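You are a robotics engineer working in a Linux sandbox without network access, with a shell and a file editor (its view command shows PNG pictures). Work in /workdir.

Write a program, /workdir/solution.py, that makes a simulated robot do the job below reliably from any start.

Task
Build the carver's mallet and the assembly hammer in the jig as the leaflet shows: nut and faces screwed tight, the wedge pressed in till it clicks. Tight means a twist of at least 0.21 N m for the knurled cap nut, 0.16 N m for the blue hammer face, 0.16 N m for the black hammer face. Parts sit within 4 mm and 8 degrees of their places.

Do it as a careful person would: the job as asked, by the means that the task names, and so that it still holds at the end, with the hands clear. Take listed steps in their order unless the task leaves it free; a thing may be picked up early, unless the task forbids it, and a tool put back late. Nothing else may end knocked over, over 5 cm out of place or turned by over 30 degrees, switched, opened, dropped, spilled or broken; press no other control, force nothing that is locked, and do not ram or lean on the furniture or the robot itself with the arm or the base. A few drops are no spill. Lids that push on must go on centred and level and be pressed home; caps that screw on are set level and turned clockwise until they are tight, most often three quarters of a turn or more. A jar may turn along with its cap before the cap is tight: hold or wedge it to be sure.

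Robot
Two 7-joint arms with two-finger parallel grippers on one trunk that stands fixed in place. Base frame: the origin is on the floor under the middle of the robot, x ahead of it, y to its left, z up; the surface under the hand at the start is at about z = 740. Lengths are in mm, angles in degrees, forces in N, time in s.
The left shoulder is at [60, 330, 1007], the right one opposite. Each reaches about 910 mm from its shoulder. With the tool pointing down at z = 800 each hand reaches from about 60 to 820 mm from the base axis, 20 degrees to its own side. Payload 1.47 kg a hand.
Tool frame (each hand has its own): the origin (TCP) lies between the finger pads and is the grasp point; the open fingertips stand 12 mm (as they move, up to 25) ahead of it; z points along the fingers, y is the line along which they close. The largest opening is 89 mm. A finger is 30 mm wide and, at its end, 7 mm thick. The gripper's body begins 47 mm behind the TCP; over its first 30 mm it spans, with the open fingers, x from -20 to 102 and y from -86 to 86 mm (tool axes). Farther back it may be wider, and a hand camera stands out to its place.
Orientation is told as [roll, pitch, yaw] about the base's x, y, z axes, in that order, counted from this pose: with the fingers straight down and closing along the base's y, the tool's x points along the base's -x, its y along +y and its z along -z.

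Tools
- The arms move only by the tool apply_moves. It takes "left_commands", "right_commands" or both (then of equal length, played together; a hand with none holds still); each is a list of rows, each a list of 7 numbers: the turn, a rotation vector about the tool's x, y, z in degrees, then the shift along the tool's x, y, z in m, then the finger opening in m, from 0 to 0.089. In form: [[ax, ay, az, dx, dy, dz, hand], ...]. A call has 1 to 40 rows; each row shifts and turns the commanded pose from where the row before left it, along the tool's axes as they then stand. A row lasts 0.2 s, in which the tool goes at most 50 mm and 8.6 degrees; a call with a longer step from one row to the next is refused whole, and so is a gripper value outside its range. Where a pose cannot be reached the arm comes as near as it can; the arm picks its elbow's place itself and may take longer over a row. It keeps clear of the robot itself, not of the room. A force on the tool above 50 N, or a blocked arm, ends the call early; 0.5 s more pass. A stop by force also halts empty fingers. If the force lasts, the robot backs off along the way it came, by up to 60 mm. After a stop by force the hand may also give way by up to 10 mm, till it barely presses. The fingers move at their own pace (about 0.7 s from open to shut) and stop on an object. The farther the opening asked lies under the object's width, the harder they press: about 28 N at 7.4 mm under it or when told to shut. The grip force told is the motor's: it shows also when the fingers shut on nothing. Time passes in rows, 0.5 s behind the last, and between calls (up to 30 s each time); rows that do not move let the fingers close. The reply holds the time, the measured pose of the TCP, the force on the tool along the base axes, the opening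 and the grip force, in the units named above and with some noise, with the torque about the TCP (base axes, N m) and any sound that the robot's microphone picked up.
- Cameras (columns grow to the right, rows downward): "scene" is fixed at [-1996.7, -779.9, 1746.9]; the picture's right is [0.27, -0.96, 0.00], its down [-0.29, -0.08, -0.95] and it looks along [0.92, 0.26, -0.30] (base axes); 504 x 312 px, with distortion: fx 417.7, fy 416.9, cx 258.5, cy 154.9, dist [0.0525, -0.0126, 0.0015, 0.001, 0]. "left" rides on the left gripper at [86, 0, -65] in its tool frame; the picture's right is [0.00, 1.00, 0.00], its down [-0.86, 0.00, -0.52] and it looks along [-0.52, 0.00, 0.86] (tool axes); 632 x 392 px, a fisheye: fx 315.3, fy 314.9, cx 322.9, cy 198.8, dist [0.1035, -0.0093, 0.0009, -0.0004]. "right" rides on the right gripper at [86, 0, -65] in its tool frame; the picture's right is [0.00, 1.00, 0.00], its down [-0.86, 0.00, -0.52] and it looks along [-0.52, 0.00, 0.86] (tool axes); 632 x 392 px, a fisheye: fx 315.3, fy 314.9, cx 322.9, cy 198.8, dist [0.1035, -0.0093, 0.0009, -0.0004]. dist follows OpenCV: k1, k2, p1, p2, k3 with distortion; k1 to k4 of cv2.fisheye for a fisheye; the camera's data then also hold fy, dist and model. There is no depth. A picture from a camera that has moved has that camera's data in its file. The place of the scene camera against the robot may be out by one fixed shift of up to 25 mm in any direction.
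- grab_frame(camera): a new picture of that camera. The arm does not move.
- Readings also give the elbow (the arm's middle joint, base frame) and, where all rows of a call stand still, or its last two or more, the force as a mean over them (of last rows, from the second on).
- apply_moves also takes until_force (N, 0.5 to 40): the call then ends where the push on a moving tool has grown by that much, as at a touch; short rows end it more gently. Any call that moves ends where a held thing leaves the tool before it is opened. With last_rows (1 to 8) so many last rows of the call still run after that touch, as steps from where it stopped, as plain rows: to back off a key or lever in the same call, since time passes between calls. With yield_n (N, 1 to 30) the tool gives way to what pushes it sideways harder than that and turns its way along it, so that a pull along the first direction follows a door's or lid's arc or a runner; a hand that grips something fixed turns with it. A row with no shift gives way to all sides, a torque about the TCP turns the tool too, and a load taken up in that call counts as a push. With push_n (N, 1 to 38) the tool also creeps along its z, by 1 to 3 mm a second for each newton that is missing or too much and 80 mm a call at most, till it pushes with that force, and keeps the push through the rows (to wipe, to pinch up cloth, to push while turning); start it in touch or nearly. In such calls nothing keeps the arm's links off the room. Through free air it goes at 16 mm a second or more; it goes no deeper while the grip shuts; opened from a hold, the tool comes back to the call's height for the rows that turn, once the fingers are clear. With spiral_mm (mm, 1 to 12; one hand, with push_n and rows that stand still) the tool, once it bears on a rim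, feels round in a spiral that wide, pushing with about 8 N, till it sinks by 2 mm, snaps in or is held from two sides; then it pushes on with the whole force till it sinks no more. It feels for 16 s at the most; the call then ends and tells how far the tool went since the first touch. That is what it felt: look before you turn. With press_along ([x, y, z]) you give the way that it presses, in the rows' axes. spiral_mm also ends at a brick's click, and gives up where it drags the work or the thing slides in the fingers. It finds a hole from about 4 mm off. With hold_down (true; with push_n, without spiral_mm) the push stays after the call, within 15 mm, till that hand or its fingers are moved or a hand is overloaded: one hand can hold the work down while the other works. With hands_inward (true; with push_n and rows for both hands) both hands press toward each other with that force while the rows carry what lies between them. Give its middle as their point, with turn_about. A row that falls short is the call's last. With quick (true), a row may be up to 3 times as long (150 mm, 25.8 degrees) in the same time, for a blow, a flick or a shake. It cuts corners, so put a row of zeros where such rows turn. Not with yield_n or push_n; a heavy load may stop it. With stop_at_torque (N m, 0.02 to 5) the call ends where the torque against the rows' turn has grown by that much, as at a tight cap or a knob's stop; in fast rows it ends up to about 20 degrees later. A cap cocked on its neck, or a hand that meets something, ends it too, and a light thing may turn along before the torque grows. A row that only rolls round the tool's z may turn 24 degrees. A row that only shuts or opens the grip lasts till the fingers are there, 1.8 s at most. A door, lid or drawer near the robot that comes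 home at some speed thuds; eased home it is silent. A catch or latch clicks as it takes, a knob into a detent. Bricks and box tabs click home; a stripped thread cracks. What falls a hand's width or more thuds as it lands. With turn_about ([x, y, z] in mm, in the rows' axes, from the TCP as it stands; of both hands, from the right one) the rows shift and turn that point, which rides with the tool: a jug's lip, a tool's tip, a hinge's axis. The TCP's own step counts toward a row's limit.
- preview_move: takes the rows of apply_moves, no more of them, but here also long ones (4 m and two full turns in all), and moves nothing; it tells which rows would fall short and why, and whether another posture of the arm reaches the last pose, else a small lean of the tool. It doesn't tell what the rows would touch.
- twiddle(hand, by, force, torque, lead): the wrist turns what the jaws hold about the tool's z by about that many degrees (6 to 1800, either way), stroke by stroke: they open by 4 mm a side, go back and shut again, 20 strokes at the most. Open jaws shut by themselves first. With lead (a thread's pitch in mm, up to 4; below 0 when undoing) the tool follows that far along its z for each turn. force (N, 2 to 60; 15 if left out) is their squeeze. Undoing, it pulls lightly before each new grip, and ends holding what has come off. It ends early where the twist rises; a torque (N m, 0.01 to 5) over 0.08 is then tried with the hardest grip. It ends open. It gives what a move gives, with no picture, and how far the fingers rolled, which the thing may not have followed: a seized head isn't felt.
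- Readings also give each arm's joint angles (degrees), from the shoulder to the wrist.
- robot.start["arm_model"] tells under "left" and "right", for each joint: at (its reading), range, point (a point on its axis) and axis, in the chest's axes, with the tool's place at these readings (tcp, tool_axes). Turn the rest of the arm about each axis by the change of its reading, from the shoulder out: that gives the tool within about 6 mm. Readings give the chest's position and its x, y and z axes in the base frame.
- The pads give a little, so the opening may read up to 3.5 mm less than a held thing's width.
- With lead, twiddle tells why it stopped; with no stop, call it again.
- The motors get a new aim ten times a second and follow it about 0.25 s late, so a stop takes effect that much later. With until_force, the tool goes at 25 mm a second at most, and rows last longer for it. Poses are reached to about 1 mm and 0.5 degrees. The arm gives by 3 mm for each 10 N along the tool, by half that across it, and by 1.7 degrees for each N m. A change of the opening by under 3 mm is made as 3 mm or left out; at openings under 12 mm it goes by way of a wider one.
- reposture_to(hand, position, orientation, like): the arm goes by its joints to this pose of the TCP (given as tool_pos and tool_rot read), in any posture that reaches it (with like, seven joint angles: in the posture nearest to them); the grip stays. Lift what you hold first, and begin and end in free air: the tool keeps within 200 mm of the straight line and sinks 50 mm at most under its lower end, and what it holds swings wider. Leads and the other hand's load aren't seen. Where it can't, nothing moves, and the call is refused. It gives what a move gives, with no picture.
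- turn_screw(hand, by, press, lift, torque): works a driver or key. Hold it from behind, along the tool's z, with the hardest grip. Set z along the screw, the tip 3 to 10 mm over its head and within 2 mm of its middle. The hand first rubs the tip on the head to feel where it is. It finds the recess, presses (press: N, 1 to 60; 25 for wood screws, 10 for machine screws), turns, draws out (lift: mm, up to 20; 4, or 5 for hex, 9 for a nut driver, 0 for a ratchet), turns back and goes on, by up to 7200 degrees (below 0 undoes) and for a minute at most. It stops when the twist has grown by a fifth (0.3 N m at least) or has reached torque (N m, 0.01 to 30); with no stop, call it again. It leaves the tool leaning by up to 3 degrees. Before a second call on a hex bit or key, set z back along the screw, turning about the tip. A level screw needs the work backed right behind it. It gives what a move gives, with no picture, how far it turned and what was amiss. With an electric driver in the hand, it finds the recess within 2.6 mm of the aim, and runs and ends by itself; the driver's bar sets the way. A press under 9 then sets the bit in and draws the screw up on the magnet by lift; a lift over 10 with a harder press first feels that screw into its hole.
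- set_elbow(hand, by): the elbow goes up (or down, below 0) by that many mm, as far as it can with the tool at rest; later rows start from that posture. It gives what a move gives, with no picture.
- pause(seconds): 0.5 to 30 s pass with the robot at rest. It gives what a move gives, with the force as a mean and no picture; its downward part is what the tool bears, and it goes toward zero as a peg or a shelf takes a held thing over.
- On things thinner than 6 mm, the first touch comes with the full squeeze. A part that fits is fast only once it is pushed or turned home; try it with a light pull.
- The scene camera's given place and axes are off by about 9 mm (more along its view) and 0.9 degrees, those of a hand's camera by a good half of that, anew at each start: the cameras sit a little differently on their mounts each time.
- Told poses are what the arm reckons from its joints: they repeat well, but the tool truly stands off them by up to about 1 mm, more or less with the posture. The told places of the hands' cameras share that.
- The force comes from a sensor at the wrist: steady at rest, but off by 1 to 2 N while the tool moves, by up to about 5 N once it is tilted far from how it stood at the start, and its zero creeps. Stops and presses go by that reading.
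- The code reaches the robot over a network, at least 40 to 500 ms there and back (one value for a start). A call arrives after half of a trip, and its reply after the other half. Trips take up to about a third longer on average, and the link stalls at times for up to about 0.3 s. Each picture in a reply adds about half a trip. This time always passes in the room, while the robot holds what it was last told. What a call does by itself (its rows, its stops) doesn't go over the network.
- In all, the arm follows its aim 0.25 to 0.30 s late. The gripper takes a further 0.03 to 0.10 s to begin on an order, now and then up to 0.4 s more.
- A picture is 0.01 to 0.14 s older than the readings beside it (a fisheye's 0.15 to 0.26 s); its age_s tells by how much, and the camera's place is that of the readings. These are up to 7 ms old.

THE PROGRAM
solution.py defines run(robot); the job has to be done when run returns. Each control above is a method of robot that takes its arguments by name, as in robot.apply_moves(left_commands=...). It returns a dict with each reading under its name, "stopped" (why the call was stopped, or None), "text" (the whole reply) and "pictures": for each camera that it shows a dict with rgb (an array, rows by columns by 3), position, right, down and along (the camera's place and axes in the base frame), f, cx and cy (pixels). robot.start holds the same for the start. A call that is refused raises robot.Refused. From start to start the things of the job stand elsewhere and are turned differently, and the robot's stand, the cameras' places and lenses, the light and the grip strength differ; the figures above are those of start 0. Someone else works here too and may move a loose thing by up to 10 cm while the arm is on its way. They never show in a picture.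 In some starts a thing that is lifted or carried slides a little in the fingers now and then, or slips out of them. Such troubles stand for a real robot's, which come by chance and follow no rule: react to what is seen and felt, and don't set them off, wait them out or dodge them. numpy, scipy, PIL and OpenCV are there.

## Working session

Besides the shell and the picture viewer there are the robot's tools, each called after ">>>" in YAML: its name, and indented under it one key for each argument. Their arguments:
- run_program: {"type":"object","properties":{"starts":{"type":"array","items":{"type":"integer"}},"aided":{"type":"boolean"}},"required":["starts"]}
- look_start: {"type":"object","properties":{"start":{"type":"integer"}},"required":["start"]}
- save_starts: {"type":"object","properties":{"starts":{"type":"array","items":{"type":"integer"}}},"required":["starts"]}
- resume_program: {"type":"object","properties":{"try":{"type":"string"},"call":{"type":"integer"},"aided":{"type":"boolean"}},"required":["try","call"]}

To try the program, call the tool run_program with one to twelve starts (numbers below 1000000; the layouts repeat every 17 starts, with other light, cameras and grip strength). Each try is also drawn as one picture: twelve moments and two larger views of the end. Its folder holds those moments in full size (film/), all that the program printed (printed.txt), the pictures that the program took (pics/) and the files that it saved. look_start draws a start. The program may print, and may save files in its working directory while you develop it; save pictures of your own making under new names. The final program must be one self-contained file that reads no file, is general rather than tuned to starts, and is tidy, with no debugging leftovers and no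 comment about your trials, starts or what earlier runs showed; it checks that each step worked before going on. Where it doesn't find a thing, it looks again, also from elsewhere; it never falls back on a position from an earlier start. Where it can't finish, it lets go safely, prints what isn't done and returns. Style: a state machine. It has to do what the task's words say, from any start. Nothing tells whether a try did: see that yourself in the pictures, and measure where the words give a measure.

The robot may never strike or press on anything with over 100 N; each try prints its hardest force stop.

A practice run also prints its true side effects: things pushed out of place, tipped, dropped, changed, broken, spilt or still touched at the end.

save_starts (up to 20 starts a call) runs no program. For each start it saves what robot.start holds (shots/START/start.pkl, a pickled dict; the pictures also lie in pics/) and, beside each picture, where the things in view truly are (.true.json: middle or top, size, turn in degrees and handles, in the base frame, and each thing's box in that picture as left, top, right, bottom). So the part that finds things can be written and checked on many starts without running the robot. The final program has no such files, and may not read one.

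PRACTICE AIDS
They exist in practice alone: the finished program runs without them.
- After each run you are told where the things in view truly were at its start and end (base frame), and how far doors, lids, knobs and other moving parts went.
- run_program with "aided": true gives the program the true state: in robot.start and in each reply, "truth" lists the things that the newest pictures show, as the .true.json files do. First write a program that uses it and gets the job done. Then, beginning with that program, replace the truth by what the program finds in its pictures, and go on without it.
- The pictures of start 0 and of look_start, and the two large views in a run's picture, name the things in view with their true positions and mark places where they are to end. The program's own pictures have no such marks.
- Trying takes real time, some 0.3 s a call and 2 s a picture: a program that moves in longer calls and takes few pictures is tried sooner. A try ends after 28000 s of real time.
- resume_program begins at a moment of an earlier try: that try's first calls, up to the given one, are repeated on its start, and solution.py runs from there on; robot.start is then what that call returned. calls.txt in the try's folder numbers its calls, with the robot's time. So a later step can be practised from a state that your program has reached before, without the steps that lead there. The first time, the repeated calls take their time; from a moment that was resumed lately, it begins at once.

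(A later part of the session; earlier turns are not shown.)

```bash
cd /workdir && cat src/70_bench.py
```

```text
# ---------------------------------------------------------------- planning

@dataclass
class Reach:
    """How an arm gets at a part in a pose: with which grip, from which posture, and how wide open.

    stroke: how far the hand can turn the part at one go. short: how far before its seat the hand has to let go.
    tipped: how far it is tipped as it is laid down. helper: how the other arm holds the thing that the part screws onto.
    """
    cost: float
    pose: np.ndarray
    grip: Grip
    posture: np.ndarray
    opening: float
    stroke: float = 0.0
    short: float = 0.0
    helper: "Reach" = None
    tipped: float = 0.0


@dataclass
class Errand:
    """One arm takes a part and brings it to its seat, or to a place on the table that is easier to reach."""
    part: Thing
    arm: Arm
    fetch: Reach
    bring: Reach
    to_seat: bool


class Bench:
    """What is where, and how the arms can move it."""

    HOVER, BACK_OFF = 55.0, 55.0
    FAIR_COST, FAIR_REACH = 13.0, 755.0
    SEEN = 0.5

    def __init__(self, arms):
        self.arms = arms
        self.table = 740.0
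        self.jig = Thing("jig", jig_shape(), WOOD, 1, UPRIGHT, PLATE_TOP)
        self.leaflet = Thing("leaflet", leaflet_shape(), PAPER, 1, UPRIGHT, 6)
        self.block = Thing("slotted block", block_shape(), WOOD, 2, UPRIGHT, 24)
        self.parts = make_parts(self.jig)
        self.head = self.parts[-1].seat.base
        self.done = []
        self.rests = []
        self.bare = np.zeros((0, 3))
        self.failures = Counter()

    @property
    def to_do(self):
        return [part for part in self.parts if part not in self.done]

    @property
    def missing(self):
        return [part for part in self.to_do if part.pose is None]

    def seat_pose(self, part):
        base = part.seat.base
        return (self.seat_pose(base) if base in self.to_do else base.pose) @ part.seat.pose

    def room(self, without=None, at_its_turn=False):
        """The room without one part: as it is now, or as it will be when that part's turn has come."""
        built = self.to_do[:self.to_do.index(without)] if at_its_turn else ()
        things = [(thing.shape, self.seat_pose(thing) if thing in built else thing.pose)
                  for thing in (self.jig, self.leaflet, self.block, *self.parts) if thing is not without]
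        things = [(shape, pose) for shape, pose in things if pose is not None]
        unseen = Shape()
        unseen.add_box((-300, -500, -100), (175, 500, 20), edges=False)
        unseen.add_box((-135, -35, 0), (-65, 35, 900), edges=False)
        for x, y, _ in (arm.chain.shoulder for arm in self.arms):
            unseen.add_box((x - 70, y - 70, 0), (x + 70, y + 70, 165), edges=False)
        if not len(self.bare):
            unseen.add_box((175, -700, 0), (1000, 700, 55), edges=False)
        if self.leaflet.pose is None:
            unseen.add_box((760, -700, 0), (1000, 700, 270), edges=False)
        return Room(self.table, self.bare, [*things, *self.rests, (unseen, shift(z=self.table))])

    def take_stock(self, views):
        """Checks the places of the loose things against these views, and finds those that have none."""
        chart = Chart(views, self.table, [(part.shape, part.pose) for part in self.done])
        loose = [self.block, *self.to_do]
        for thing in loose:
            if thing.pose is not None:
                near = [view for view in chart.best_views(thing.middle(thing.pose))
                        if length(place(view.pose) - thing.middle(thing.pose)) < 380]
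                if len(near) > 1 and thing.refit(near, thing.pose, (3, 2))[1] < self.SEEN:
                    note("gone", thing.name)
                    thing.pose = None
        for thing in (self.jig, self.leaflet, *loose):
            if thing.pose is not None:
                chart.claim(thing.shape, thing.pose)
        for thing, pose in chart.find([thing for thing in loose if thing.pose is None]).items():
            note("found", thing.name, thing.middle(pose))
            thing.pose = pose
        if not len(self.bare):
            self.bare = chart.mat()

    def lean(self, view):
        """How the hammer is seen to lean in its socket, as it does under one face alone."""
        hammer = self.head.seat.base
        cluster = Cluster([(part.shape, part.pose) for part in self.done[self.done.index(self.head):]])
        seeds = [hammer.pose @ turn((x, y, 0)) @ inverse(hammer.pose) for x in (0, -1.5, 1.5, -3, 3) for y in (0, -2, 2)]
        lean, support = max((fit([view], cluster, seed, (0.3, 0.3, 0.3, 1, 1, 2), (10, 6, 4, 3, 2), frame=hammer.pose)
                             for seed in seeds), key=lambda result: result[1])
        note("lean", carry(lean, place(self.head.pose)) - place(self.head.pose), rotvec(lean), support)
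        if support < 0.45:
            raise Setback("the hammer's head is not made out")
        return lean

    def reach_on_table(self, arm, grip, poses, room):
        """The easiest way to get at a part in one of these poses."""
        found = []
        for pose in poses:
            tool = pose @ grip.pose
            if abs(tool[2, 1]) > 0.75 or tool[2, 2] > -0.15:
                continue
            hover = moved(tool, self.HOVER * way_up(tool))
            for spare, cost in ((22, 0.0), (10, 1.5)):
                route = arm.route([hover, blend(hover, tool, 0.6), tool], grip.width + spare, room)
                if route:
                    cost += route[0] + 15 * abs(tool[2, 1])
                    found.append(Reach(cost, pose, grip, route[1][0], grip.width + spare))
                    break
        return min(found, key=lambda reach: reach.cost + abs(reach.posture[6]) / 150, default=None)

    def reach_to_lay(self, arm, part, grip, pose, room):
        """Like reach_on_table. Where the hand would be in the table, the part is let go tipped, to topple over."""
        def tipped(alike, angle):
            tool = alike @ grip.pose
            centre, axis = shift(*part.middle(alike)), unit(np.cross(Z, tool[:3, 2] - 0.01 * tool[:3, 0]))
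            down = part.shape.lowered(centre @ turn(axis, angle) @ inverse(centre) @ alike, self.table)
            drop = max(0.5 - np.min(room.heights(carry_balls(down @ grip.pose, hand_balls(grip.width + 10)))), 0)
            return [moved(down, drop * Z)] if drop < 7 + angle % 90 / 4 else []

        for angle in (0, 15, 30, 45, 90, 120, 150):
            poses = [each for alike in part.alike(pose) for each in tipped(alike, angle)]
            if reach := self.reach_on_table(arm, grip, poses, room):
                return replace(reach, cost=reach.cost + angle / 3, tipped=angle)
        return None

    def helpers(self, arm, thing, room):
        """The ways in which an arm can hold a seated thing still, each with the room that it takes."""
        found = []
        for grip in thing.holds:
            for alike in thing.alike(self.seat_pose(thing)):
                way_in = [alike @ grip.pose @ shift(z=-back) for back in np.linspace(self.BACK_OFF, 0, 3)]
                route = arm.route(way_in, grip.width + 24, room)
                if route:
                    reach = Reach(route[0] + grip.cost, alike, grip, route[1][0], grip.width + 24)
                    found.append((reach, arm.sweep(route[1], reach.opening)))
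        return found

    def reach_at_seat(self, arm, part, grip, room, helpers):
        seat, opening, found = part.seat, grip.width + 10, []
        if seat.twist:
            choices = [(stroke, 0, 150 / stroke) for stroke in (200, 120, 80, 50)]
        else:
            choices = [(0, short, short / 10) for short in (0, 11, 25, 45, 62) if short <= seat.travel - 8]
        for stroke, short, cost in choices:
            for alike in part.alike(self.seat_pose(part)):
                way_in = [alike @ shift(z=rise) @ grip.pose for rise in np.linspace(seat.travel + 32, short, 4)]
                way_in += [alike @ turn(Z, -angle) @ grip.pose for angle in np.arange(stroke, 0, -20)[::-1]]
                route = arm.route([*way_in, way_in[-1] @ shift(z=-self.BACK_OFF)], opening, room)
                if not route:
                    continue
                total, postures, helper = route[0] + cost + abs(route[1][:, 6].mean()) / 150, route[1], None
                if seat.twist:
                    sweep = arm.sweep(postures, opening)
                    gaps = [(apart(sweep, balls), reach) for reach, balls in helpers(arm.other)]
                    costs = [(reach.cost / 2 + 5 * np.exp(-gap / 60), reach) for gap, reach in gaps if gap > 10]
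                    if not costs:
                        continue
                    extra, helper = min(costs, key=lambda choice: choice[0])
                    total += extra
                found.append(Reach(total, alike, grip, postures[0], opening, stroke, short, helper))
            if found:
                return min(found, key=lambda reach: reach.cost)
        return None

    def stays_in_reach(self, part):
        room = self.room(part, at_its_turn=True)
        return any(self.reach_on_table(arm, grip, part.alike(part.pose), room)
                   for grip in part.grips + part.spare_grips for arm in self.arms
                   if length((part.middle(part.pose) - arm.chain.shoulder)[:2]) < self.FAIR_REACH)

    def spare_places(self, part):
        """Poses on the bare mat, those first that are roomy and near the middle of both arms' reach."""
        room = self.room(part)
        gaps = room.gaps(np.c_[self.bare + 5 * Z, np.zeros(len(self.bare))])
        off_middle = sum(abs(length((self.bare - arm.chain.shoulder)[:, :2]) - 520) for arm in self.arms)
        merit = np.where(gaps > 42, np.minimum(gaps, 65) - 0.1 * off_middle, -np.inf)
        for _ in range(16):
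            if np.isfinite(np.max(merit)):
                spot = self.bare[np.argmax(merit)]
                merit[length(self.bare - spot) < 90] = -np.inf
                for yaw in np.arange(0, 360 / part.folds_from_above(part.lies), 45):
                    pose = part.shape.lowered(shift(*spot) @ turn(Z, yaw) @ part.lies, self.table)
                    balls = shape_balls(part.shape, pose)
                    if np.min(room.gaps(balls)) > 8 and np.max(np.min(cdist(balls[:, :3], self.bare), axis=1)) < 60:
                        yield pose

    def errand(self, part):
        """The next errand that gets a part towards its seat."""
        now, later = self.room(part), self.room(part, at_its_turn=True)
        side = np.sign(place(inverse(self.jig.pose) @ self.seat_pose(part) @ shift(z=100))[1])

        def on_table(pose, room):
            return cache(lambda arm, grip: self.reach_on_table(arm, grip, part.alike(pose), room))

        def laid(pose):
            return lambda arm, grip: self.reach_to_lay(arm, part, grip, pose, now)

        def cheapest(source, target, limit):
            holds = [(grip.cost + 1.5 * (arm.side != side) + self.failures[arm, grip], arm, grip)
                     for arm in self.arms for grip in (part.grips if target is seat else part.spare_grips)]
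            best = None
            for cost, arm, grip in sorted(holds, key=lambda hold: hold[0]):
                fetch = cost < limit - 1 and source(arm, grip)
                bring = fetch and cost + fetch.cost < limit and target(arm, grip)
                if bring and cost + fetch.cost + bring.cost < limit:
                    best, limit = Errand(part, arm, fetch, bring, target is seat), cost + fetch.cost + bring.cost
            return best

        helpers = cache(lambda arm: self.helpers(arm, part.seat.base, later))
        seat = cache(lambda arm, grip: self.reach_at_seat(arm, part, grip, later, helpers))
        here = on_table(part.pose, now)
        for limit in (self.FAIR_COST, np.inf):
            errand = part is self.to_do[0] and cheapest(here, seat, limit)
            for pose in () if errand else self.spare_places(part):
                errand = errand or (cheapest(on_table(pose, later), seat, limit)
                                    and cheapest(here, laid(pose), 2.5 * limit))
            if errand:
                return errand
        raise Setback(f"no hand can bring the {part.name} to its place")
```

```bash
cd /workdir && cat src/80_job.py
```

```text
# --------------------------------------------------------------------- job

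class Job:
    """The state machine: each state is a method that returns the next one."""

    SURVEY_POSES = ((440, 420, 10), (600, 420, 38), (600, 130, 38), (440, 130, 10))
    JIG_VIEWS = (((0, 55), (40, 55), (-40, 55), (0, 40)), ((100, 0), (70, 15)), ((-100, 0), (-70, 15)))
    PATIENCE = 7

    def __init__(self, robot):
        self.link = Link(robot)
        self.arms = left, right = [Arm(self.link, hand) for hand in HANDS]
        left.other, right.other = right, left
        self.first_views = {arm: [View(arm.camera, robot.start["pictures"][arm.hand]["rgb"], arm.pose, arm.opening)]
                            for arm in self.arms}
        self.bench = Bench(self.arms)
        self.errand = None
        self.setbacks = 0
        self.faults = []

    def run(self):
        state = self.survey
        while state:
            try:
                state = state()
            except (Setback, ValueError) as setback:
                print(f"Setback: {setback}.")
                self.setbacks += 1
                state = self.recover if self.setbacks < self.PATIENCE + 3 else self.report

    # ---- helpers

    def park(self, arm):
        arm.travel(arm.home, self.bench.room())

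    def look_from(self, arm, poses):
        """A list with the view from the first of these poses that the arm can take; empty if there is none."""
        room = self.bench.room()
        if arm.asked < arm.WIDE_OPEN and room.clearance(carry_balls(arm.pose, hand_balls(arm.WIDE_OPEN)))[0] > 5:
            arm.grip(arm.WIDE_OPEN)
        for pose in poses:
            route = arm.route([pose], arm.WIDE_OPEN, room)
            if route and room.clearance(arm.sweep(route[1], arm.WIDE_OPEN)) > 15:
                self.park(arm.other)
                arm.travel(route[1][0], room)
                return [arm.look(arm.WIDE_OPEN)]
        return []

    def look_at(self, arm, point, distance, choices):
        """Like look_from; the choices are (yaw against the way from the shoulder, tilt)."""
        ahead = heading(point - arm.chain.shoulder)
        return self.look_from(arm, [arm.facing(point, distance, ahead + yaw, tilt) for yaw, tilt in choices])

    def scan(self, arm):
        """Views of the arm's half of the table, from other places after each setback."""
        aside = turn(Z, 137 * self.setbacks)[:3, 0] * 50 * bool(self.setbacks)
        poses = [moved(aimed(0, tilt), aside + (x, y * arm.side, self.bench.table + 300))
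                 for x, y, tilt in self.SURVEY_POSES]
        return [view for pose in poses for view in self.look_from(arm, [pose, moved(pose, 50 * Z)])]

    @property
    def unclicked(self):
        """The wedge, if it is in its slot but has not been heard to click home, or has popped out since."""
        sounds = re.findall("click|snap|pop", " ".join(["pop", *self.link.sounds]))
        return next((part for part in self.bench.done if part.seat.clicks and sounds[-1] == "pop"), None)

    def holds_part(self):
        arm, width = self.errand.arm, self.errand.fetch.grip.width
        return arm.asked < width and -6 < arm.opening - width < 6

    def check_hold(self):
        if not self.holds_part():
            raise Setback(f"the {self.errand.part.name} is not in the fingers")

    def sight_load(self):
        """Sees how the part lies in the fingers; returns whether that is near enough to how it was taken."""
        arm, part, grip = self.errand.arm, self.errand.part, self.errand.fetch.grip
        view = arm.look()
        self.check_hold()
        pads, believed = arm.pose @ shift(*grip.point), arm.pose @ arm.load_pose
        best, support = believed, 0.0
        for x, z, pitch in sorted(itertools.product((0, -5, 5), (0, -5, 5), (0, -10, 10)), key=length):
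            if support < 0.68:
                seed = pads @ nudge((x, 0, z, 0, pitch, 0)) @ inverse(pads) @ believed
                trial = fit([view], part.shape, seed, (2, 0.3, 2, 0.5, 3, 0.5), (10, 6, 4, 3, 2), frame=pads)
                best, support = max((best, support), trial, key=lambda result: result[1])
        slide = inverse(pads) @ best @ inverse(believed) @ pads
        note("in hand", place(slide), rotvec(slide), support)
        if support > 0.5 and (length(place(slide)) > 2.5 or length(rotvec(slide)) > 3.5):
            note("SLID")
            arm.load_pose = inverse(arm.pose) @ best
            return length(place(slide)) < 8 and length(rotvec(slide)) < 8
        return True

    def depth(self):
        """Where the part in the hand is against its seat."""
        arm, part = self.errand.arm, self.errand.part
        return place(inverse(self.errand.bring.pose) @ arm.pose @ arm.load_pose)

    # ---- states

    def survey(self):
        """Finds the jig, sets each camera right by it, and finds all the rest."""
        bench, views, jigs = self.bench, {}, {}
        for arm in self.arms:
            views[arm] = self.scan(arm)
            chart = Chart(views[arm], bench.table)
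            if bench.leaflet.pose is None:
                bench.leaflet.pose = chart.leaflet(bench.leaflet)
            bench.jig.pose = chart.jig(bench.jig)
            if bench.jig.pose is None:
                raise Setback("the jig is not in sight")
            for choices in self.JIG_VIEWS:
                views[arm] += self.look_at(arm, place(bench.jig.pose), 250, choices)
            views[arm] += self.first_views.pop(arm, [])
            jigs[arm], support = calibrate(views[arm], bench.jig.shape, bench.jig.pose)
            note("calibrated", arm.hand, place(jigs[arm]), rotvec(jigs[arm]), support, arm.camera.correction)
            if support < 0.7:
                arm.camera.correction *= 0
                raise Setback(f"the {arm.hand} camera does not make out the jig")
        bench.jig.pose = blend(*jigs.values(), 0.5)
        bench.table = bench.jig.pose[2, 3]
        for arm in self.arms:
            arm.offset = place(jigs[arm]) - place(bench.jig.pose)
            for view in views[arm]:
                view.tool = moved(view.tool, -arm.offset)
        bench.take_stock(sum(views.values(), []))
        bench.rests = [(rest_shape(), shift(*place(part.pose)[:2], bench.table) @ turn(Z, heading(part.pose[:3, 2])))
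                       for part in bench.parts[:2] if part.pose is not None]
        return self.choose

    def search(self):
        """Looks for missing parts: under the hand that had the last errand, then all over the table."""
        def outlooks():
            arm = self.errand.arm if self.errand else self.arms[1]
            if self.errand:
                below = np.r_[place(arm.pose)[:2], self.bench.table]
                yield [view for yaw in (-50, 50) for view in self.look_at(
                    arm, below, 280, [(share * yaw, tilt) for share in (1, 0.4, 2, 3) for tilt in (20, 40, 0)])]
            yield self.scan(arm)
            yield self.scan(arm.other)

        views = []
        for more in outlooks():
            views += more
            if views:
                self.bench.take_stock(views)
            if not self.bench.missing:
                return self.choose
        raise Setback(f"the {self.bench.missing[0].name} is not in sight")

    def choose(self):
        """Plans the next errand. A part that the growing tools would wall in is moved out first."""
        bench = self.bench
        if self.setbacks >= self.PATIENCE:
            return self.finish
        if self.unclicked:
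            return self.press
        if not bench.to_do:
            return self.finish
        if bench.missing:
            return self.search
        walled_in = [part for part in bench.to_do if not bench.stays_in_reach(part)]
        self.errand = bench.errand((walled_in or bench.to_do)[0])
        return self.approach

    def approach(self):
        arm, part, fetch = self.errand.arm, self.errand.part, self.errand.fetch
        self.park(arm.other)
        arm.travel(fetch.posture, self.bench.room())
        pose, support = part.refit([arm.look(fetch.opening)], part.pose, (8, 5, 3, 2))
        note("seen", place(pose) - place(part.pose), support)
        part.pose = pose if support > self.bench.SEEN else None
        if part.pose is None:
            raise Setback(f"the {part.name} is not where it was")
        return self.take

    def take(self):
        arm, part, fetch = self.errand.arm, self.errand.part, self.errand.fetch
        pose, part.pose = part.turned_like(part.pose, fetch.pose), None
        tool = pose @ fetch.grip.pose
        arm.go_in(way_up(tool))
        if arm.glide(moved(tool, 45 * way_up(tool)), tool, speed=25, until_force=6):
            if length(place(arm.pose) - place(tool)) > 3:
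                raise Setback(f"the fingers met something on the way to the {part.name}")
            arm.glide(moved(arm.pose, 1.5 * Z))
        arm.grip(fetch.grip.width - 10)
        self.check_hold()
        off_pads = place(inverse(arm.pose) @ tool) * (1, 0, 1)
        arm.load, arm.load_pose = part, moved(inverse(fetch.grip.pose), off_pads)
        arm.back_out()
        self.check_hold()
        return self.bring

    def bring(self):
        arm, bring = self.errand.arm, self.errand.bring
        arm.travel(bring.posture, self.bench.room())
        if not self.sight_load() and self.errand.to_seat:
            raise Setback(f"the {self.errand.part.name} has slid in the fingers")
        return self.put_down if not self.errand.to_seat else self.steady if bring.helper else self.insert

    def put_down(self):
        arm, part, bring = self.errand.arm, self.errand.part, self.errand.bring
        tool = bring.pose @ inverse(arm.load_pose)
        arm.go_in(way_up(tool))
        arm.glide(moved(tool, 40 * way_up(tool)), moved(tool, -1.5 * Z), speed=25, until_force=3)
        self.check_hold()
        arm.grip(bring.opening)
        arm.load, part.pose = None, None if bring.tipped else part.shape.lowered(bring.pose, self.bench.table)
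        arm.back_out()
        return self.choose

    def steady(self):
        """The other hand holds the thing that the part screws onto."""
        arm, base, hold = self.errand.arm.other, self.errand.part.seat.base, self.errand.bring.helper
        arm.travel(hold.posture, self.bench.room())
        arm.grip(hold.opening)
        tool = hold.pose @ hold.grip.pose
        found = self.bench.lean(arm.look()) @ tool if base is self.bench.head else tool
        arm.go_in(-tool[:3, 2])
        if arm.glide(found @ shift(z=-45), found, speed=25, until_force=6):
            raise Setback(f"the fingers met something on the way to the {base.name}")
        arm.grip(0)
        if abs(arm.opening - hold.grip.width) > 5:
            raise Setback(f"the {base.name} is not in the fingers")
        arm.glide(tool, speed=25, until_force=8)
        note("look", arm.look() and "")
        return self.insert

    def insert(self):
        """Feels the part into its seat, or onto the start of its thread."""
        arm, part, bring = self.errand.arm, self.errand.part, self.errand.bring

        def tool(x, y, rise):
            return bring.pose @ shift(x, y, rise) @ inverse(arm.load_pose)

        deep_enough = part.seat.travel - 1 if part.seat.twist else bring.short + 4
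        start = (0, 0, part.seat.travel + 8)
        arm.go_in(bring.pose[:3, 2])
        if part.seat.clicks:
            self.link.sounds.clear()
        for attempt in range(12):
            arm.glide(tool(*start))
            arm.glide(tool(*start[:2], bring.short or -6), speed=25, until_force=8, yield_n=2)
            self.check_hold()
            x, y, rise = self.depth()
            note("left to go", self.depth())
            if rise < deep_enough:
                return self.screw if part.seat.twist else self.let_go
            start = carry(turn(Z, 137 * attempt), (1.6 + attempt / 8, 0, rise + 3)) if attempt else (x, y, rise + 3)
        raise Setback(f"the {part.name} does not go in")

    def screw(self):
        """Turns the part clockwise: in long strokes till the twist rises, then with care till it is tight."""
        part, seat = self.errand.part, self.errand.part.seat
        spanner, twists = Spanner(self.errand.arm, self.errand.bring), [0.0]
        if not spanner.catch():
            raise Setback(f"the thread of the {part.name} has not caught")
        spanner.release()
        for _ in range(80):
            if len(twists) > 1 or spanner.run_on():
                twist = spanner.tighten(1.45 * seat.twist)
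                if twist > 0.6 * seat.twist and spanner.to_go < 300:
                    twists.append(twist)
            if max(twists) > 1.25 * seat.twist or len(twists) > 4 or spanner.to_go < -1500:
                break
        if max(twists) < seat.twist:
            self.faults.append(f"the {part.name} is not tight")
        return self.let_go

    def let_go(self):
        arm, part, bring = self.errand.arm, self.errand.part, self.errand.bring
        arm.grip(bring.opening)
        arm.load, arm.way_out, part.pose = None, None, self.bench.seat_pose(part)
        self.bench.done.append(part)
        self.setbacks = 0
        arm.glide(arm.pose @ shift(z=-self.bench.BACK_OFF))
        note("look", arm.look() and "")
        if bring.helper:
            arm.other.grip(bring.helper.opening)
            arm.other.back_out()
            note("look", arm.other.look() and "")
        return self.choose

    def press(self):
        """Pushes the wedge with the shut fingertips till it clicks."""
        part, room = self.unclicked, self.bench.room()
        top = carry(part.pose, np.max(part.shape.corners()[:, 2]) * Z)
        tools = [shift(*top) @ aimed(yaw, 0) @ shift(z=-fingertip(0)) for yaw in range(-90, 91, 30)]
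        choices = [(route[0] + (arm is not self.errand.arm), arm, tool, route[1][0])
                   for arm in self.arms for tool in tools
                   if (route := arm.route([moved(tool, 50 * Z), moved(tool, 10 * Z)], 0, room))]
        _, arm, tool, posture = min(choices, key=lambda choice: choice[0])
        self.park(arm.other)
        arm.travel(posture, room)
        arm.grip(0)
        arm.go_in(Z)
        arm.glide(moved(tool, 20 * Z), moved(tool, -3 * Z), speed=25, until_force=3)
        note("touch", place(arm.pose) - place(tool))
        arm.glide(moved(arm.pose, -20 * Z), speed=5, until_force=40 if self.setbacks else 32)
        note("pressed", place(arm.pose) - place(tool))
        arm.back_out()
        if self.unclicked:
            raise Setback(f"the {part.name} has not clicked")
        return self.choose

    def recover(self):
        """Frees the hands after a setback. A part that is still held goes back to where it came from."""
        if not len(self.bench.bare):
            return self.survey if self.setbacks < self.PATIENCE else self.finish
        if not self.errand:
            return self.choose
        carrier = self.errand.arm
        self.bench.failures[carrier, self.errand.fetch.grip] += 1
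        if not self.holds_part() or carrier.back_out(until_force=10):
            carrier.load = None
        for arm in (carrier, carrier.other):
            if arm.way_out and arm.opening > arm.asked + 3:
                arm.grip(arm.opening + 10)
            arm.back_out()
        if not carrier.load:
            return self.choose
        self.park(carrier.other)
        self.errand = replace(self.errand, bring=self.errand.fetch, to_seat=False)
        return self.bring

    def finish(self):
        for arm in self.arms:
            self.park(arm)
        return self.report

    def report(self):
        """Sets down what a hand still holds, and tells what is not done."""
        for arm in self.arms:
            if arm.load:
                arm.load = None
                arm.glide(moved(arm.pose, (self.bench.table - arm.pose[2, 3]) * Z), until_force=4)
                arm.grip(arm.opening + 10)
                arm.glide(moved(arm.pose, 60 * Z), until_force=10)
        faults = self.faults + [f"the {part.name} is not in its place" for part in self.bench.to_do]
        if self.unclicked:
            faults.append(f"the {self.unclicked.name} has not clicked")
        print(f"Not done: {'; '.join(faults)}." if faults else "Both tools are built.")


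def run(robot):
    Job(robot).run()
```

```bash
cd /workdir && cat src/00_base.py src/40_room.py src/50_arm.py src/55_spanner.py
```

```text
"""Builds the carver's mallet and the assembly hammer in their jig.

Lengths are mm, angles degrees, forces N. A pose is a 4 x 4 matrix.
"""
import itertools
import re
from collections import Counter
from dataclasses import dataclass, replace
from functools import cache, cached_property

import cv2
import numpy as np
from scipy.sparse.csgraph import shortest_path
from scipy.spatial import ConvexHull
from scipy.spatial.distance import cdist
from scipy.spatial.transform import Rotation

HANDS = ("left", "right")
X, Y, Z = np.eye(3)
CORNERS = np.array(list(itertools.product((-1, 1), repeat=3)))


# ---------------------------------------------------------------- geometry

def shift(x=0.0, y=0.0, z=0.0):
    pose = np.eye(4)
    pose[:3, 3] = x, y, z
    return pose


def turn(axis, angle=1.0):
    pose = np.eye(4)
    pose[:3, :3] = cv2.Rodrigues(np.radians(angle) * np.asarray(axis, float))[0]
    return pose


def nudge(step):
    """The pose of three shifts and a rotation vector."""
    pose = turn(step[3:6])
    pose[:3, 3] = step[:3]
    return pose


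def rotvec(pose):
    return Rotation.from_matrix(pose[:3, :3]).as_rotvec(degrees=True)


def inverse(pose):
    out = np.eye(4)
    out[:3, :3] = pose[:3, :3].T
    out[:3, 3] = -pose[:3, 3] @ pose[:3, :3]
    return out


def carry(pose, points):
    return np.asarray(points) @ pose[:3, :3].T + pose[:3, 3]


def place(pose):
    return pose[:3, 3].copy()


def moved(pose, offset):
    return shift(*offset) @ pose


def length(vectors):
    return np.linalg.norm(vectors, axis=-1)


def unit(vectors):
    return vectors / np.maximum(length(vectors), 1e-9)[..., None]


def dot(a, b):
    return np.sum(a * b, axis=-1)


def heading(vector):
    return np.degrees(np.arctan2(vector[1], vector[0]))


def angle_between(a, b):
    return np.degrees(np.arccos(np.clip(dot(unit(a), unit(b)), -1, 1)))


def blend(a, b, share):
    """The pose that lies this share of the straight way from a to b."""
    pose = a @ turn(rotvec(inverse(a) @ b), share)
    pose[:3, 3] += share * (place(b) - place(a))
    return pose


POINTING_DOWN = turn(Y, 180)


def read_pose(reply, hand):
    pose = shift(*reply[hand + "_tool_pos"])
    pose[:3, :3] = Rotation.from_euler("xyz", reply[hand + "_tool_rot"], degrees=True).as_matrix()
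    return pose @ POINTING_DOWN


# --------------------------------------------------------------- clearance
# The robot is a cloud of balls (x, y, z, radius), the room a set of boxes with rounded corners.

BODY_BALLS = np.array([
    (0, -30, -67, 24), (0, 0, -69, 24), (0, 30, -67, 24), (0, -22, -95, 32), (0, 22, -95, 32),
    (0, -14, -130, 39), (0, 14, -130, 39), (0, 0, -170, 43), (0, 0, -210, 46), (0, 0, -255, 50),
    (0, 44, -165, 15), (-44, 0, -98, 28), (92, 0, -78, 23), (70, 0, -98, 12), (50, 0, -112, 12)], float)


def hand_balls(opening):
    """The fingers, the gripper's body, its camera and the wrist, in the tool's frame."""
    finger = np.array([(-11, 3.5, -4, 4), (0, 3.5, -4, 4), (11, 3.5, -4, 4), (-10, 5, -14, 5), (10, 5, -14, 5),
                       (-9, 6, -27, 7), (9, 6, -27, 7), (-6, 9, -43, 11), (6, 9, -43, 11),
                       (0, 16, -58, 15), (0, 30, -75, 13)]) + (0, opening / 2, fingertip(opening), 0)
    return np.r_[finger, finger * (1, -1, 1, 1), BODY_BALLS]


def carry_balls(poses, balls):
    """The balls as they lie in each of the poses."""
    poses = np.reshape(poses, (-1, 4, 4))
    centres = balls[:, :3] @ poses[:, :3, :3].transpose(0, 2, 1) + poses[:, None, :3, 3]
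    return np.dstack([centres, np.tile(balls[:, 3], (len(poses), 1))])


def link_balls(starts, ends, radius, count):
    shares = np.linspace(0, 1, count)[:, None]
    centres = starts[:, None] * (1 - shares) + ends[:, None] * shares
    return np.dstack([centres, np.full(centres.shape[:2], radius)])


def shape_balls(shape, pose):
    """Balls that roughly cover a carried thing."""
    balls = []
    for centre, half, _ in shape.bulk:
        radius = min(half)
        steps = [np.linspace(radius - h, h - radius, int(np.ceil(h / max(radius, 12))) + (h > radius)) for h in half]
        balls += [(*carry(pose @ centre, point), radius) for point in itertools.product(*steps)]
    return np.array(balls)


def apart(balls, others):
    """The gap between two clouds of balls."""
    return np.min(cdist(balls[:, :3], others[:, :3]) - balls[:, 3:] - others[:, 3])


class Room:
    """The table, points well inside its edge, and the (shape, pose) things on it."""

    def __init__(self, table, inner, things):
        self.table, self.inner = table, inner
        bulk = [(inverse(pose @ centre), half, rounding)
                for shape, pose in things for centre, half, rounding in shape.bulk]
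        self.backs, self.halves, self.roundings = (np.array(column) for column in zip(*bulk))

    def gaps(self, balls):
        """How far each ball is from the nearest thing."""
        local = np.tensordot(balls[..., :3], self.backs[:, :3, :3], (-1, -1)) + self.backs[:, :3, 3]
        x, y, z = np.moveaxis(abs(local) - self.halves, -1, 0)

        def beyond(a, b):
            return np.hypot(np.maximum(a, 0), np.maximum(b, 0)) + np.minimum(np.maximum(a, b), 0)

        sideways = beyond(x + self.roundings, y + self.roundings) - self.roundings
        return np.min(beyond(sideways, z), axis=-1) - balls[..., 3]

    def heights(self, balls):
        return balls[..., 2] - balls[..., 3] - self.table

    def clearance(self, balls):
        return np.min(np.minimum(self.gaps(balls), self.heights(balls)), axis=-1)

    def risks(self, points):
        """How bad a fall from these points would be: from high up, and near the table's edge or beyond it."""
        sides = ConvexHull(self.inner[:, :2]).equations
        outside = np.max(points[:, :2] @ sides[:, :2].T + sides[:, 2], axis=1)
        return (points[:, 2] - self.table) / 200 * (1 + np.exp(np.minimum(outside, 150) / 40))


# -------------------------------------------------------------------- arms

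class Setback(Exception):
    """A step did not work out; the job looks at what there is and goes on from there."""


class Link:
    """The robot, its newest readings and what it has heard."""

    def __init__(self, robot):
        self.robot, self.reply, self.sounds = robot, robot.start, []

    def call(self, control, **arguments):
        try:
            self.reply = getattr(self.robot, control)(**arguments)
        except self.robot.Refused as refusal:
            raise Setback(f"{control} was refused: {refusal}") from None
        self.sounds += re.findall(r"heard:(.*)", self.reply["text"])
        return self.reply


class Arm:
    """One arm with its gripper and camera. Its poses are freed of the arm's own small offset."""

    WIDE_OPEN = 88.0
    STRAY = 15.0

    def __init__(self, link, hand):
        self.link, self.hand = link, hand
        self.side = 1 if hand == "left" else -1
        self.chain = Chain(link.reply, hand)
        self.camera = Camera(link.reply["pictures"][hand], read_pose(link.reply, hand))
        self.home = self.chain.easiest(shift(330, 520 * self.side, 1100) @ aimed(35 * self.side, 0))[0]
        self.offset = np.zeros(3)
        self.asked = self.WIDE_OPEN
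        self.other = None
        self.way_out = None
        self.load = None
        self.load_pose = None

    def reading(self, name):
        return np.array(self.link.reply[f"{self.hand}_{name}"], float)

    @property
    def pose(self):
        return moved(read_pose(self.link.reply, self.hand), -self.offset)

    @property
    def posture(self):
        return self.reading("joint angles")

    @property
    def opening(self):
        return float(self.reading("opening"))

    def look(self, opening=None):
        """A view once the arm has settled, with the fingers opened so far."""
        if opening in (None, self.asked):
            self.link.call("pause", seconds=0.5)
        else:
            self.grip(opening)
        picture = self.link.robot.grab_frame(camera=self.hand)["pictures"][self.hand]
        return View(self.camera, picture["rgb"], self.pose, self.opening)

    # ---- straight moves

    def play(self, steps, **options):
        """Sends steps of the tool as rows; returns why they ended early, or None."""
        rows = [[*rotvec(step).tolist(), *(place(step) / 1000).tolist(), self.asked / 1000] for step in steps]
        reply = self.link.call("apply_moves", **{self.hand + "_commands": rows[:40]}, **options)
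        too_far = re.search(r"out of reach.*?row (\d+)", reply["text"])
        if too_far and not reply["stopped"]:
            back = [-value for value in rows[int(too_far[1]) - 1][:6]] + [self.asked / 1000]
            self.link.call("apply_moves", **{self.hand + "_commands": [back]})
            return "out of reach"
        return reply["stopped"] or (self.play(steps[40:], **options) if steps[40:] else None)

    def glide(self, *goals, speed=120.0, **options):
        """Goes straight through the poses."""
        poses = [self.pose]
        for goal in goals:
            start = poses[-1]
            way = inverse(start) @ goal
            count = int(max(length(place(way)) / (0.2 * speed), length(rotvec(way)) / 7)) + 1
            poses += [blend(start, goal, (k + 1) / count) for k in range(count)]
        return self.play([inverse(a) @ b for a, b in itertools.pairwise(poses)], **options)

    def grip(self, opening):
        self.asked = float(np.clip(opening, 0, self.WIDE_OPEN))
        self.play([np.eye(4)])

    def go_in(self, way_out):
        """Notes that the hand leaves free air here, and in which direction it gets back."""
        self.way_out = way_out, place(self.pose)

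    def back_out(self, **options):
        """Gets back to free air; returns why it could not, or None."""
        if self.way_out:
            direction, free = self.way_out
            goal = moved(self.pose, direction * max(dot(free - place(self.pose), direction), 0))
            if stopped := self.glide(goal, speed=80, **options):
                return stopped
        self.way_out = None
        return None

    # ---- planning

    def arm_balls(self, postures):
        tools, elbows, wrists = self.chain.forward(postures)
        flanges = tools[:, :3, 3] - 215 * tools[:, :3, 2]
        return np.hstack([link_balls(flanges, wrists, 50, 3), link_balls(wrists, elbows, 66, 8),
                          link_balls(elbows, 0 * elbows + self.chain.shoulder, 70, 4)])

    def balls(self, postures):
        hand = hand_balls(self.opening)
        if self.load:
            hand = np.r_[hand, shape_balls(self.load.shape, self.load_pose)]
        return np.hstack([carry_balls(self.chain.forward(postures)[0], hand), self.arm_balls(postures)])

    def sweep(self, postures, opening):
        """One cloud of balls for the empty hand and its arm in all these postures."""
        hand = carry_balls(self.chain.forward(postures)[0], hand_balls(opening))
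        return np.hstack([hand, self.arm_balls(postures)]).reshape(-1, 4)

    @cached_property
    def parked(self):
        return self.sweep(self.home, self.WIDE_OPEN)

    def route(self, poses, opening, room):
        """The cost and the postures of straight moves through the poses, or None if they are blocked."""
        hand = carry_balls(poses, hand_balls(opening))
        gap = np.min(room.gaps(hand))
        if gap < 1.0 or np.min(room.heights(hand)) < 0:
            return None
        for last in self.chain.easiest(poses[-1]):
            postures = [last]
            for pose in poses[-2::-1]:
                postures.insert(0, self.chain.follow(postures[0], pose))
                if postures[0] is None:
                    break
            else:
                postures = np.array(postures)
                if (np.min(room.clearance(self.arm_balls(postures))) > 10
                        and apart(self.sweep(postures, opening), self.other.parked) > 10):
                    return np.max(self.chain.strain(postures)) + 2 * np.exp(-gap / 5), postures
        return None

    def clearances(self, postures, room):
        """How far the arm and its load are from the room, and from the other arm, in each posture."""
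        balls, theirs = self.balls(postures), self.other.balls(self.other.posture)[0]
        return np.c_[room.clearance(balls), [apart(mine, theirs) for mine in balls]]

    def hop_is_clear(self, ends, margins, roomy, room):
        """Whether the straight way between two postures keeps the margins at its ends, and more between them."""
        postures = np.linspace(*ends, int(length(ends[1] - ends[0]) / 3) + 2)
        track = self.chain.forward(postures)[0][:, None, :3, 3]
        needed = np.minimum(margins[0] + 0.2 * length(track - track[0]), margins[1] + 0.2 * length(track - track[-1]))
        return np.all(self.clearances(postures, room) > np.minimum(needed, roomy))

    def likely_stops(self, ends, count):
        """Postures back from and over both ends of a way, and so many more between them, the wider the more."""
        stops, poses, random = [self.home], self.chain.forward(ends)[0], np.random.default_rng(0)
        for posture, pose in zip(ends, poses):
            for back, rise in ((60, 0), (140, 0), (0, 80), (60, 160), (60, 260)):
                stops.append(self.chain.follow(posture, moved(pose @ shift(z=-back), rise * Z)))
        low, high = np.sort(poses[:, :3, 3], axis=0) + count * np.array([(-1, -1, 0), (1, 1, 1.5)])
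        for posture in np.linspace(*ends, count) + random.normal(0, count / 6, (count, 7)):
            pose = self.chain.forward(posture)[0][0]
            stops.append(self.chain.follow(posture, moved(pose, random.uniform(low, high) - place(pose))))
        return np.array([stop for stop in stops if stop is not None])

    def hop_costs(self, nodes, room):
        """About the time of each hop between two postures; with a load, weighed by the risk on the way."""
        times = 30 + np.max(abs(nodes[:, None] - nodes), axis=-1)
        if self.load:
            tools = self.chain.forward(np.linspace(nodes[:, None], nodes, 7).reshape(-1, 7))[0]
            times *= room.risks(tools[:, :3, 3]).reshape(-1, *times.shape).mean(axis=0)
        return times

    def way_to(self, goal, room):
        """Postures that lead to the goal by clear hops."""
        ends = np.array([self.posture, goal])
        margins = np.maximum(self.clearances(ends, room) - 3, [[-np.inf], [-3]])
        for count, roomy in ((50, 22), (90, 22), (100, 15), (180, 10)):
            nodes = self.likely_stops(ends, count)
            nodes = np.r_[ends, nodes[np.all(self.clearances(nodes, room) > roomy, axis=1)]]
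            needed, costs = np.r_[margins, np.full((len(nodes) - 2, 2), roomy)], self.hop_costs(nodes, room)
            while (after := shortest_path(costs, indices=1, return_predecessors=True)[1])[0] >= 0:
                way, hop = [], [0, after[0]]
                while self.hop_is_clear(nodes[hop], needed[hop], roomy, room):
                    way.append(nodes[hop[1]])
                    if hop[1] == 1:
                        return way
                    hop = [hop[1], after[hop[1]]]
                costs[hop, hop[::-1]] = np.inf
        raise Setback(f"the {self.hand} arm finds no clear way")

    # ---- moves through free air

    def reposture(self, posture):
        pose = moved(self.chain.forward(posture)[0][0], self.offset) @ POINTING_DOWN
        angles = Rotation.from_matrix(pose[:3, :3]).as_euler("xyz", degrees=True)
        reply = self.link.call("reposture_to", hand=self.hand, position=place(pose).tolist(),
                               orientation=angles.tolist(), like=posture.tolist())
        return reply["stopped"] or (np.max(abs(self.posture - posture)) > 2 * self.STRAY and "wrong posture")

    def trace(self, track):
        """Goes through postures: by rows as far as these keep near them, else by a short change of posture."""
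        posture, goals = self.posture, []
        for planned, pose in zip(track, self.chain.forward(track)[0]):
            posture = self.chain.follow(posture, pose)
            if posture is None or np.max(abs(posture - planned)) > self.STRAY:
                break
            goals.append(pose)
        rest = track[max(len(goals), 1):]
        stopped = self.glide(*goals, speed=220) if goals else self.reposture(track[0])
        return stopped or (len(rest) and self.trace(rest))

    def travel(self, goal, room):
        if np.max(abs(goal - self.posture)) < self.STRAY and np.allclose(self.chain.forward(goal)[0], self.pose, atol=3):
            return
        track = []
        for start, end in itertools.pairwise([self.posture, *self.way_to(goal, room)]):
            steps = [inverse(a) @ b for a, b in itertools.pairwise(self.chain.forward(np.linspace(start, end, 11))[0])]
            count = max(max(length(place(step)) / 4, length(rotvec(step)) / 0.68) for step in steps)
            track += list(np.linspace(start, end, int(max(count, np.max(abs(end - start)) / 9)) + 2)[1:])
        stopped = self.trace(np.array(track)) or (np.max(abs(goal - self.posture)) > 8 and self.reposture(goal))
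        note("travel", len(track), "off", np.round(self.posture - goal))
        if stopped:
            raise Setback(f"the {self.hand} arm was stopped on its way: {stopped}")

    def facing(self, point, distance, yaw, tilt):
        """The pose of the tool in which its camera looks at a point."""
        pose = aimed(yaw, tilt)
        return moved(pose, point - carry(pose @ self.camera.mount, distance * Z))


class Spanner:
    """A hand that turns its load on a thread. Angles count clockwise from the start of a stroke."""

    def __init__(self, arm, reach):
        self.arm, self.reach = arm, reach
        self.axis = reach.pose @ shift(z=2.5)
        self.stroke = reach.stroke - 5
        self.to_go = 360.0 * arm.load.seat.turns
        self.idle_twists = []

    @property
    def angle(self):
        return 100 - heading((inverse(self.axis) @ self.arm.pose @ self.arm.load_pose @ turn(Z, 100))[:, 0])

    def wrench(self):
        """The two sideways forces and the twist that the wrist feels, in the thread's axes."""
        force, lever = self.arm.reading("contact_force"), (place(self.arm.pose) - place(self.axis)) / 1000
        moment = self.arm.reading("moment") + np.cross(lever, force)
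        return np.r_[force @ self.axis[:3, :2], moment @ self.axis[:3, 2]]

    def swing(self, angle, pace, *first_steps, **options):
        count, load, start = int(abs(angle) / pace) + 1, self.arm.load_pose, self.angle
        step = load @ turn(Z, -angle / count) @ inverse(load)
        stopped = self.arm.play([*first_steps] + [step] * count, quick=pace > 8, **options)
        if stopped and "torque" not in stopped:
            raise Setback(f"the hand was stopped as it turned: {stopped}")
        self.to_go -= max(self.angle - start, 0)

    def catch(self):
        """Starts the thread under a slight push, and tries with a light pull whether it holds."""
        load = self.arm.load_pose
        self.swing(self.stroke, 8, load @ shift(z=-1.5) @ inverse(load))
        note("caught at", place(inverse(self.axis) @ self.arm.pose @ load), self.wrench())
        return bool(self.arm.glide(moved(self.arm.pose, 12 * self.axis[:3, 2]), speed=10, until_force=5))

    def release(self):
        """Opens the fingers; returns the wrench that went with them."""
        held = self.wrench()
        self.arm.grip(self.reach.opening)
        return held - self.wrench()

    def go_back(self):
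        arm, grip = self.arm, self.reach.grip
        arm.load_pose = inverse(grip.pose)
        self.swing(-self.angle, 23, inverse(arm.pose) @ self.axis @ turn(Z, -self.angle) @ grip.pose)
        self.idle_twists.append(self.wrench()[2])

    def run_on(self):
        """A stroke with a light grip; returns whether it got stiff. A sideways force tells where the axis truly is."""
        self.go_back()
        self.arm.asked = self.reach.grip.width - 4.5
        pace = 8 if self.to_go < self.stroke + 60 else 23 if self.reach.grip.pose[2, 2] < -0.999 else 12
        self.swing(self.stroke, pace, np.eye(4), stop_at_torque=0.18)
        if self.arm.opening < self.arm.asked + 2:
            raise Setback(f"the {self.arm.load.name} is not on its thread")
        strain = self.release()
        self.axis = self.axis @ shift(*np.clip(0.15 * strain[:2], -1, 1))
        note("stroke", strain, self.angle, self.to_go)
        return strain[2] > 0.07 or self.angle < self.stroke - 10

    def tighten(self, enough):
        """Small steps with the hardest grip, till the twist is enough or the fingers slide; returns the twist."""
        self.go_back()
        self.arm.grip(0)
        felt = []
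        while len(felt) < 2 or (len(felt) < 11 and 0.08 < max(felt) < enough):
            self.swing(4.0, 8)
            felt.append(self.wrench()[2] - np.median(self.idle_twists))
        note("twists", np.array(felt), "to go", self.to_go, self.wrench())
        return max(felt) if length(self.release()[:2]) < 10 else 0.0
```

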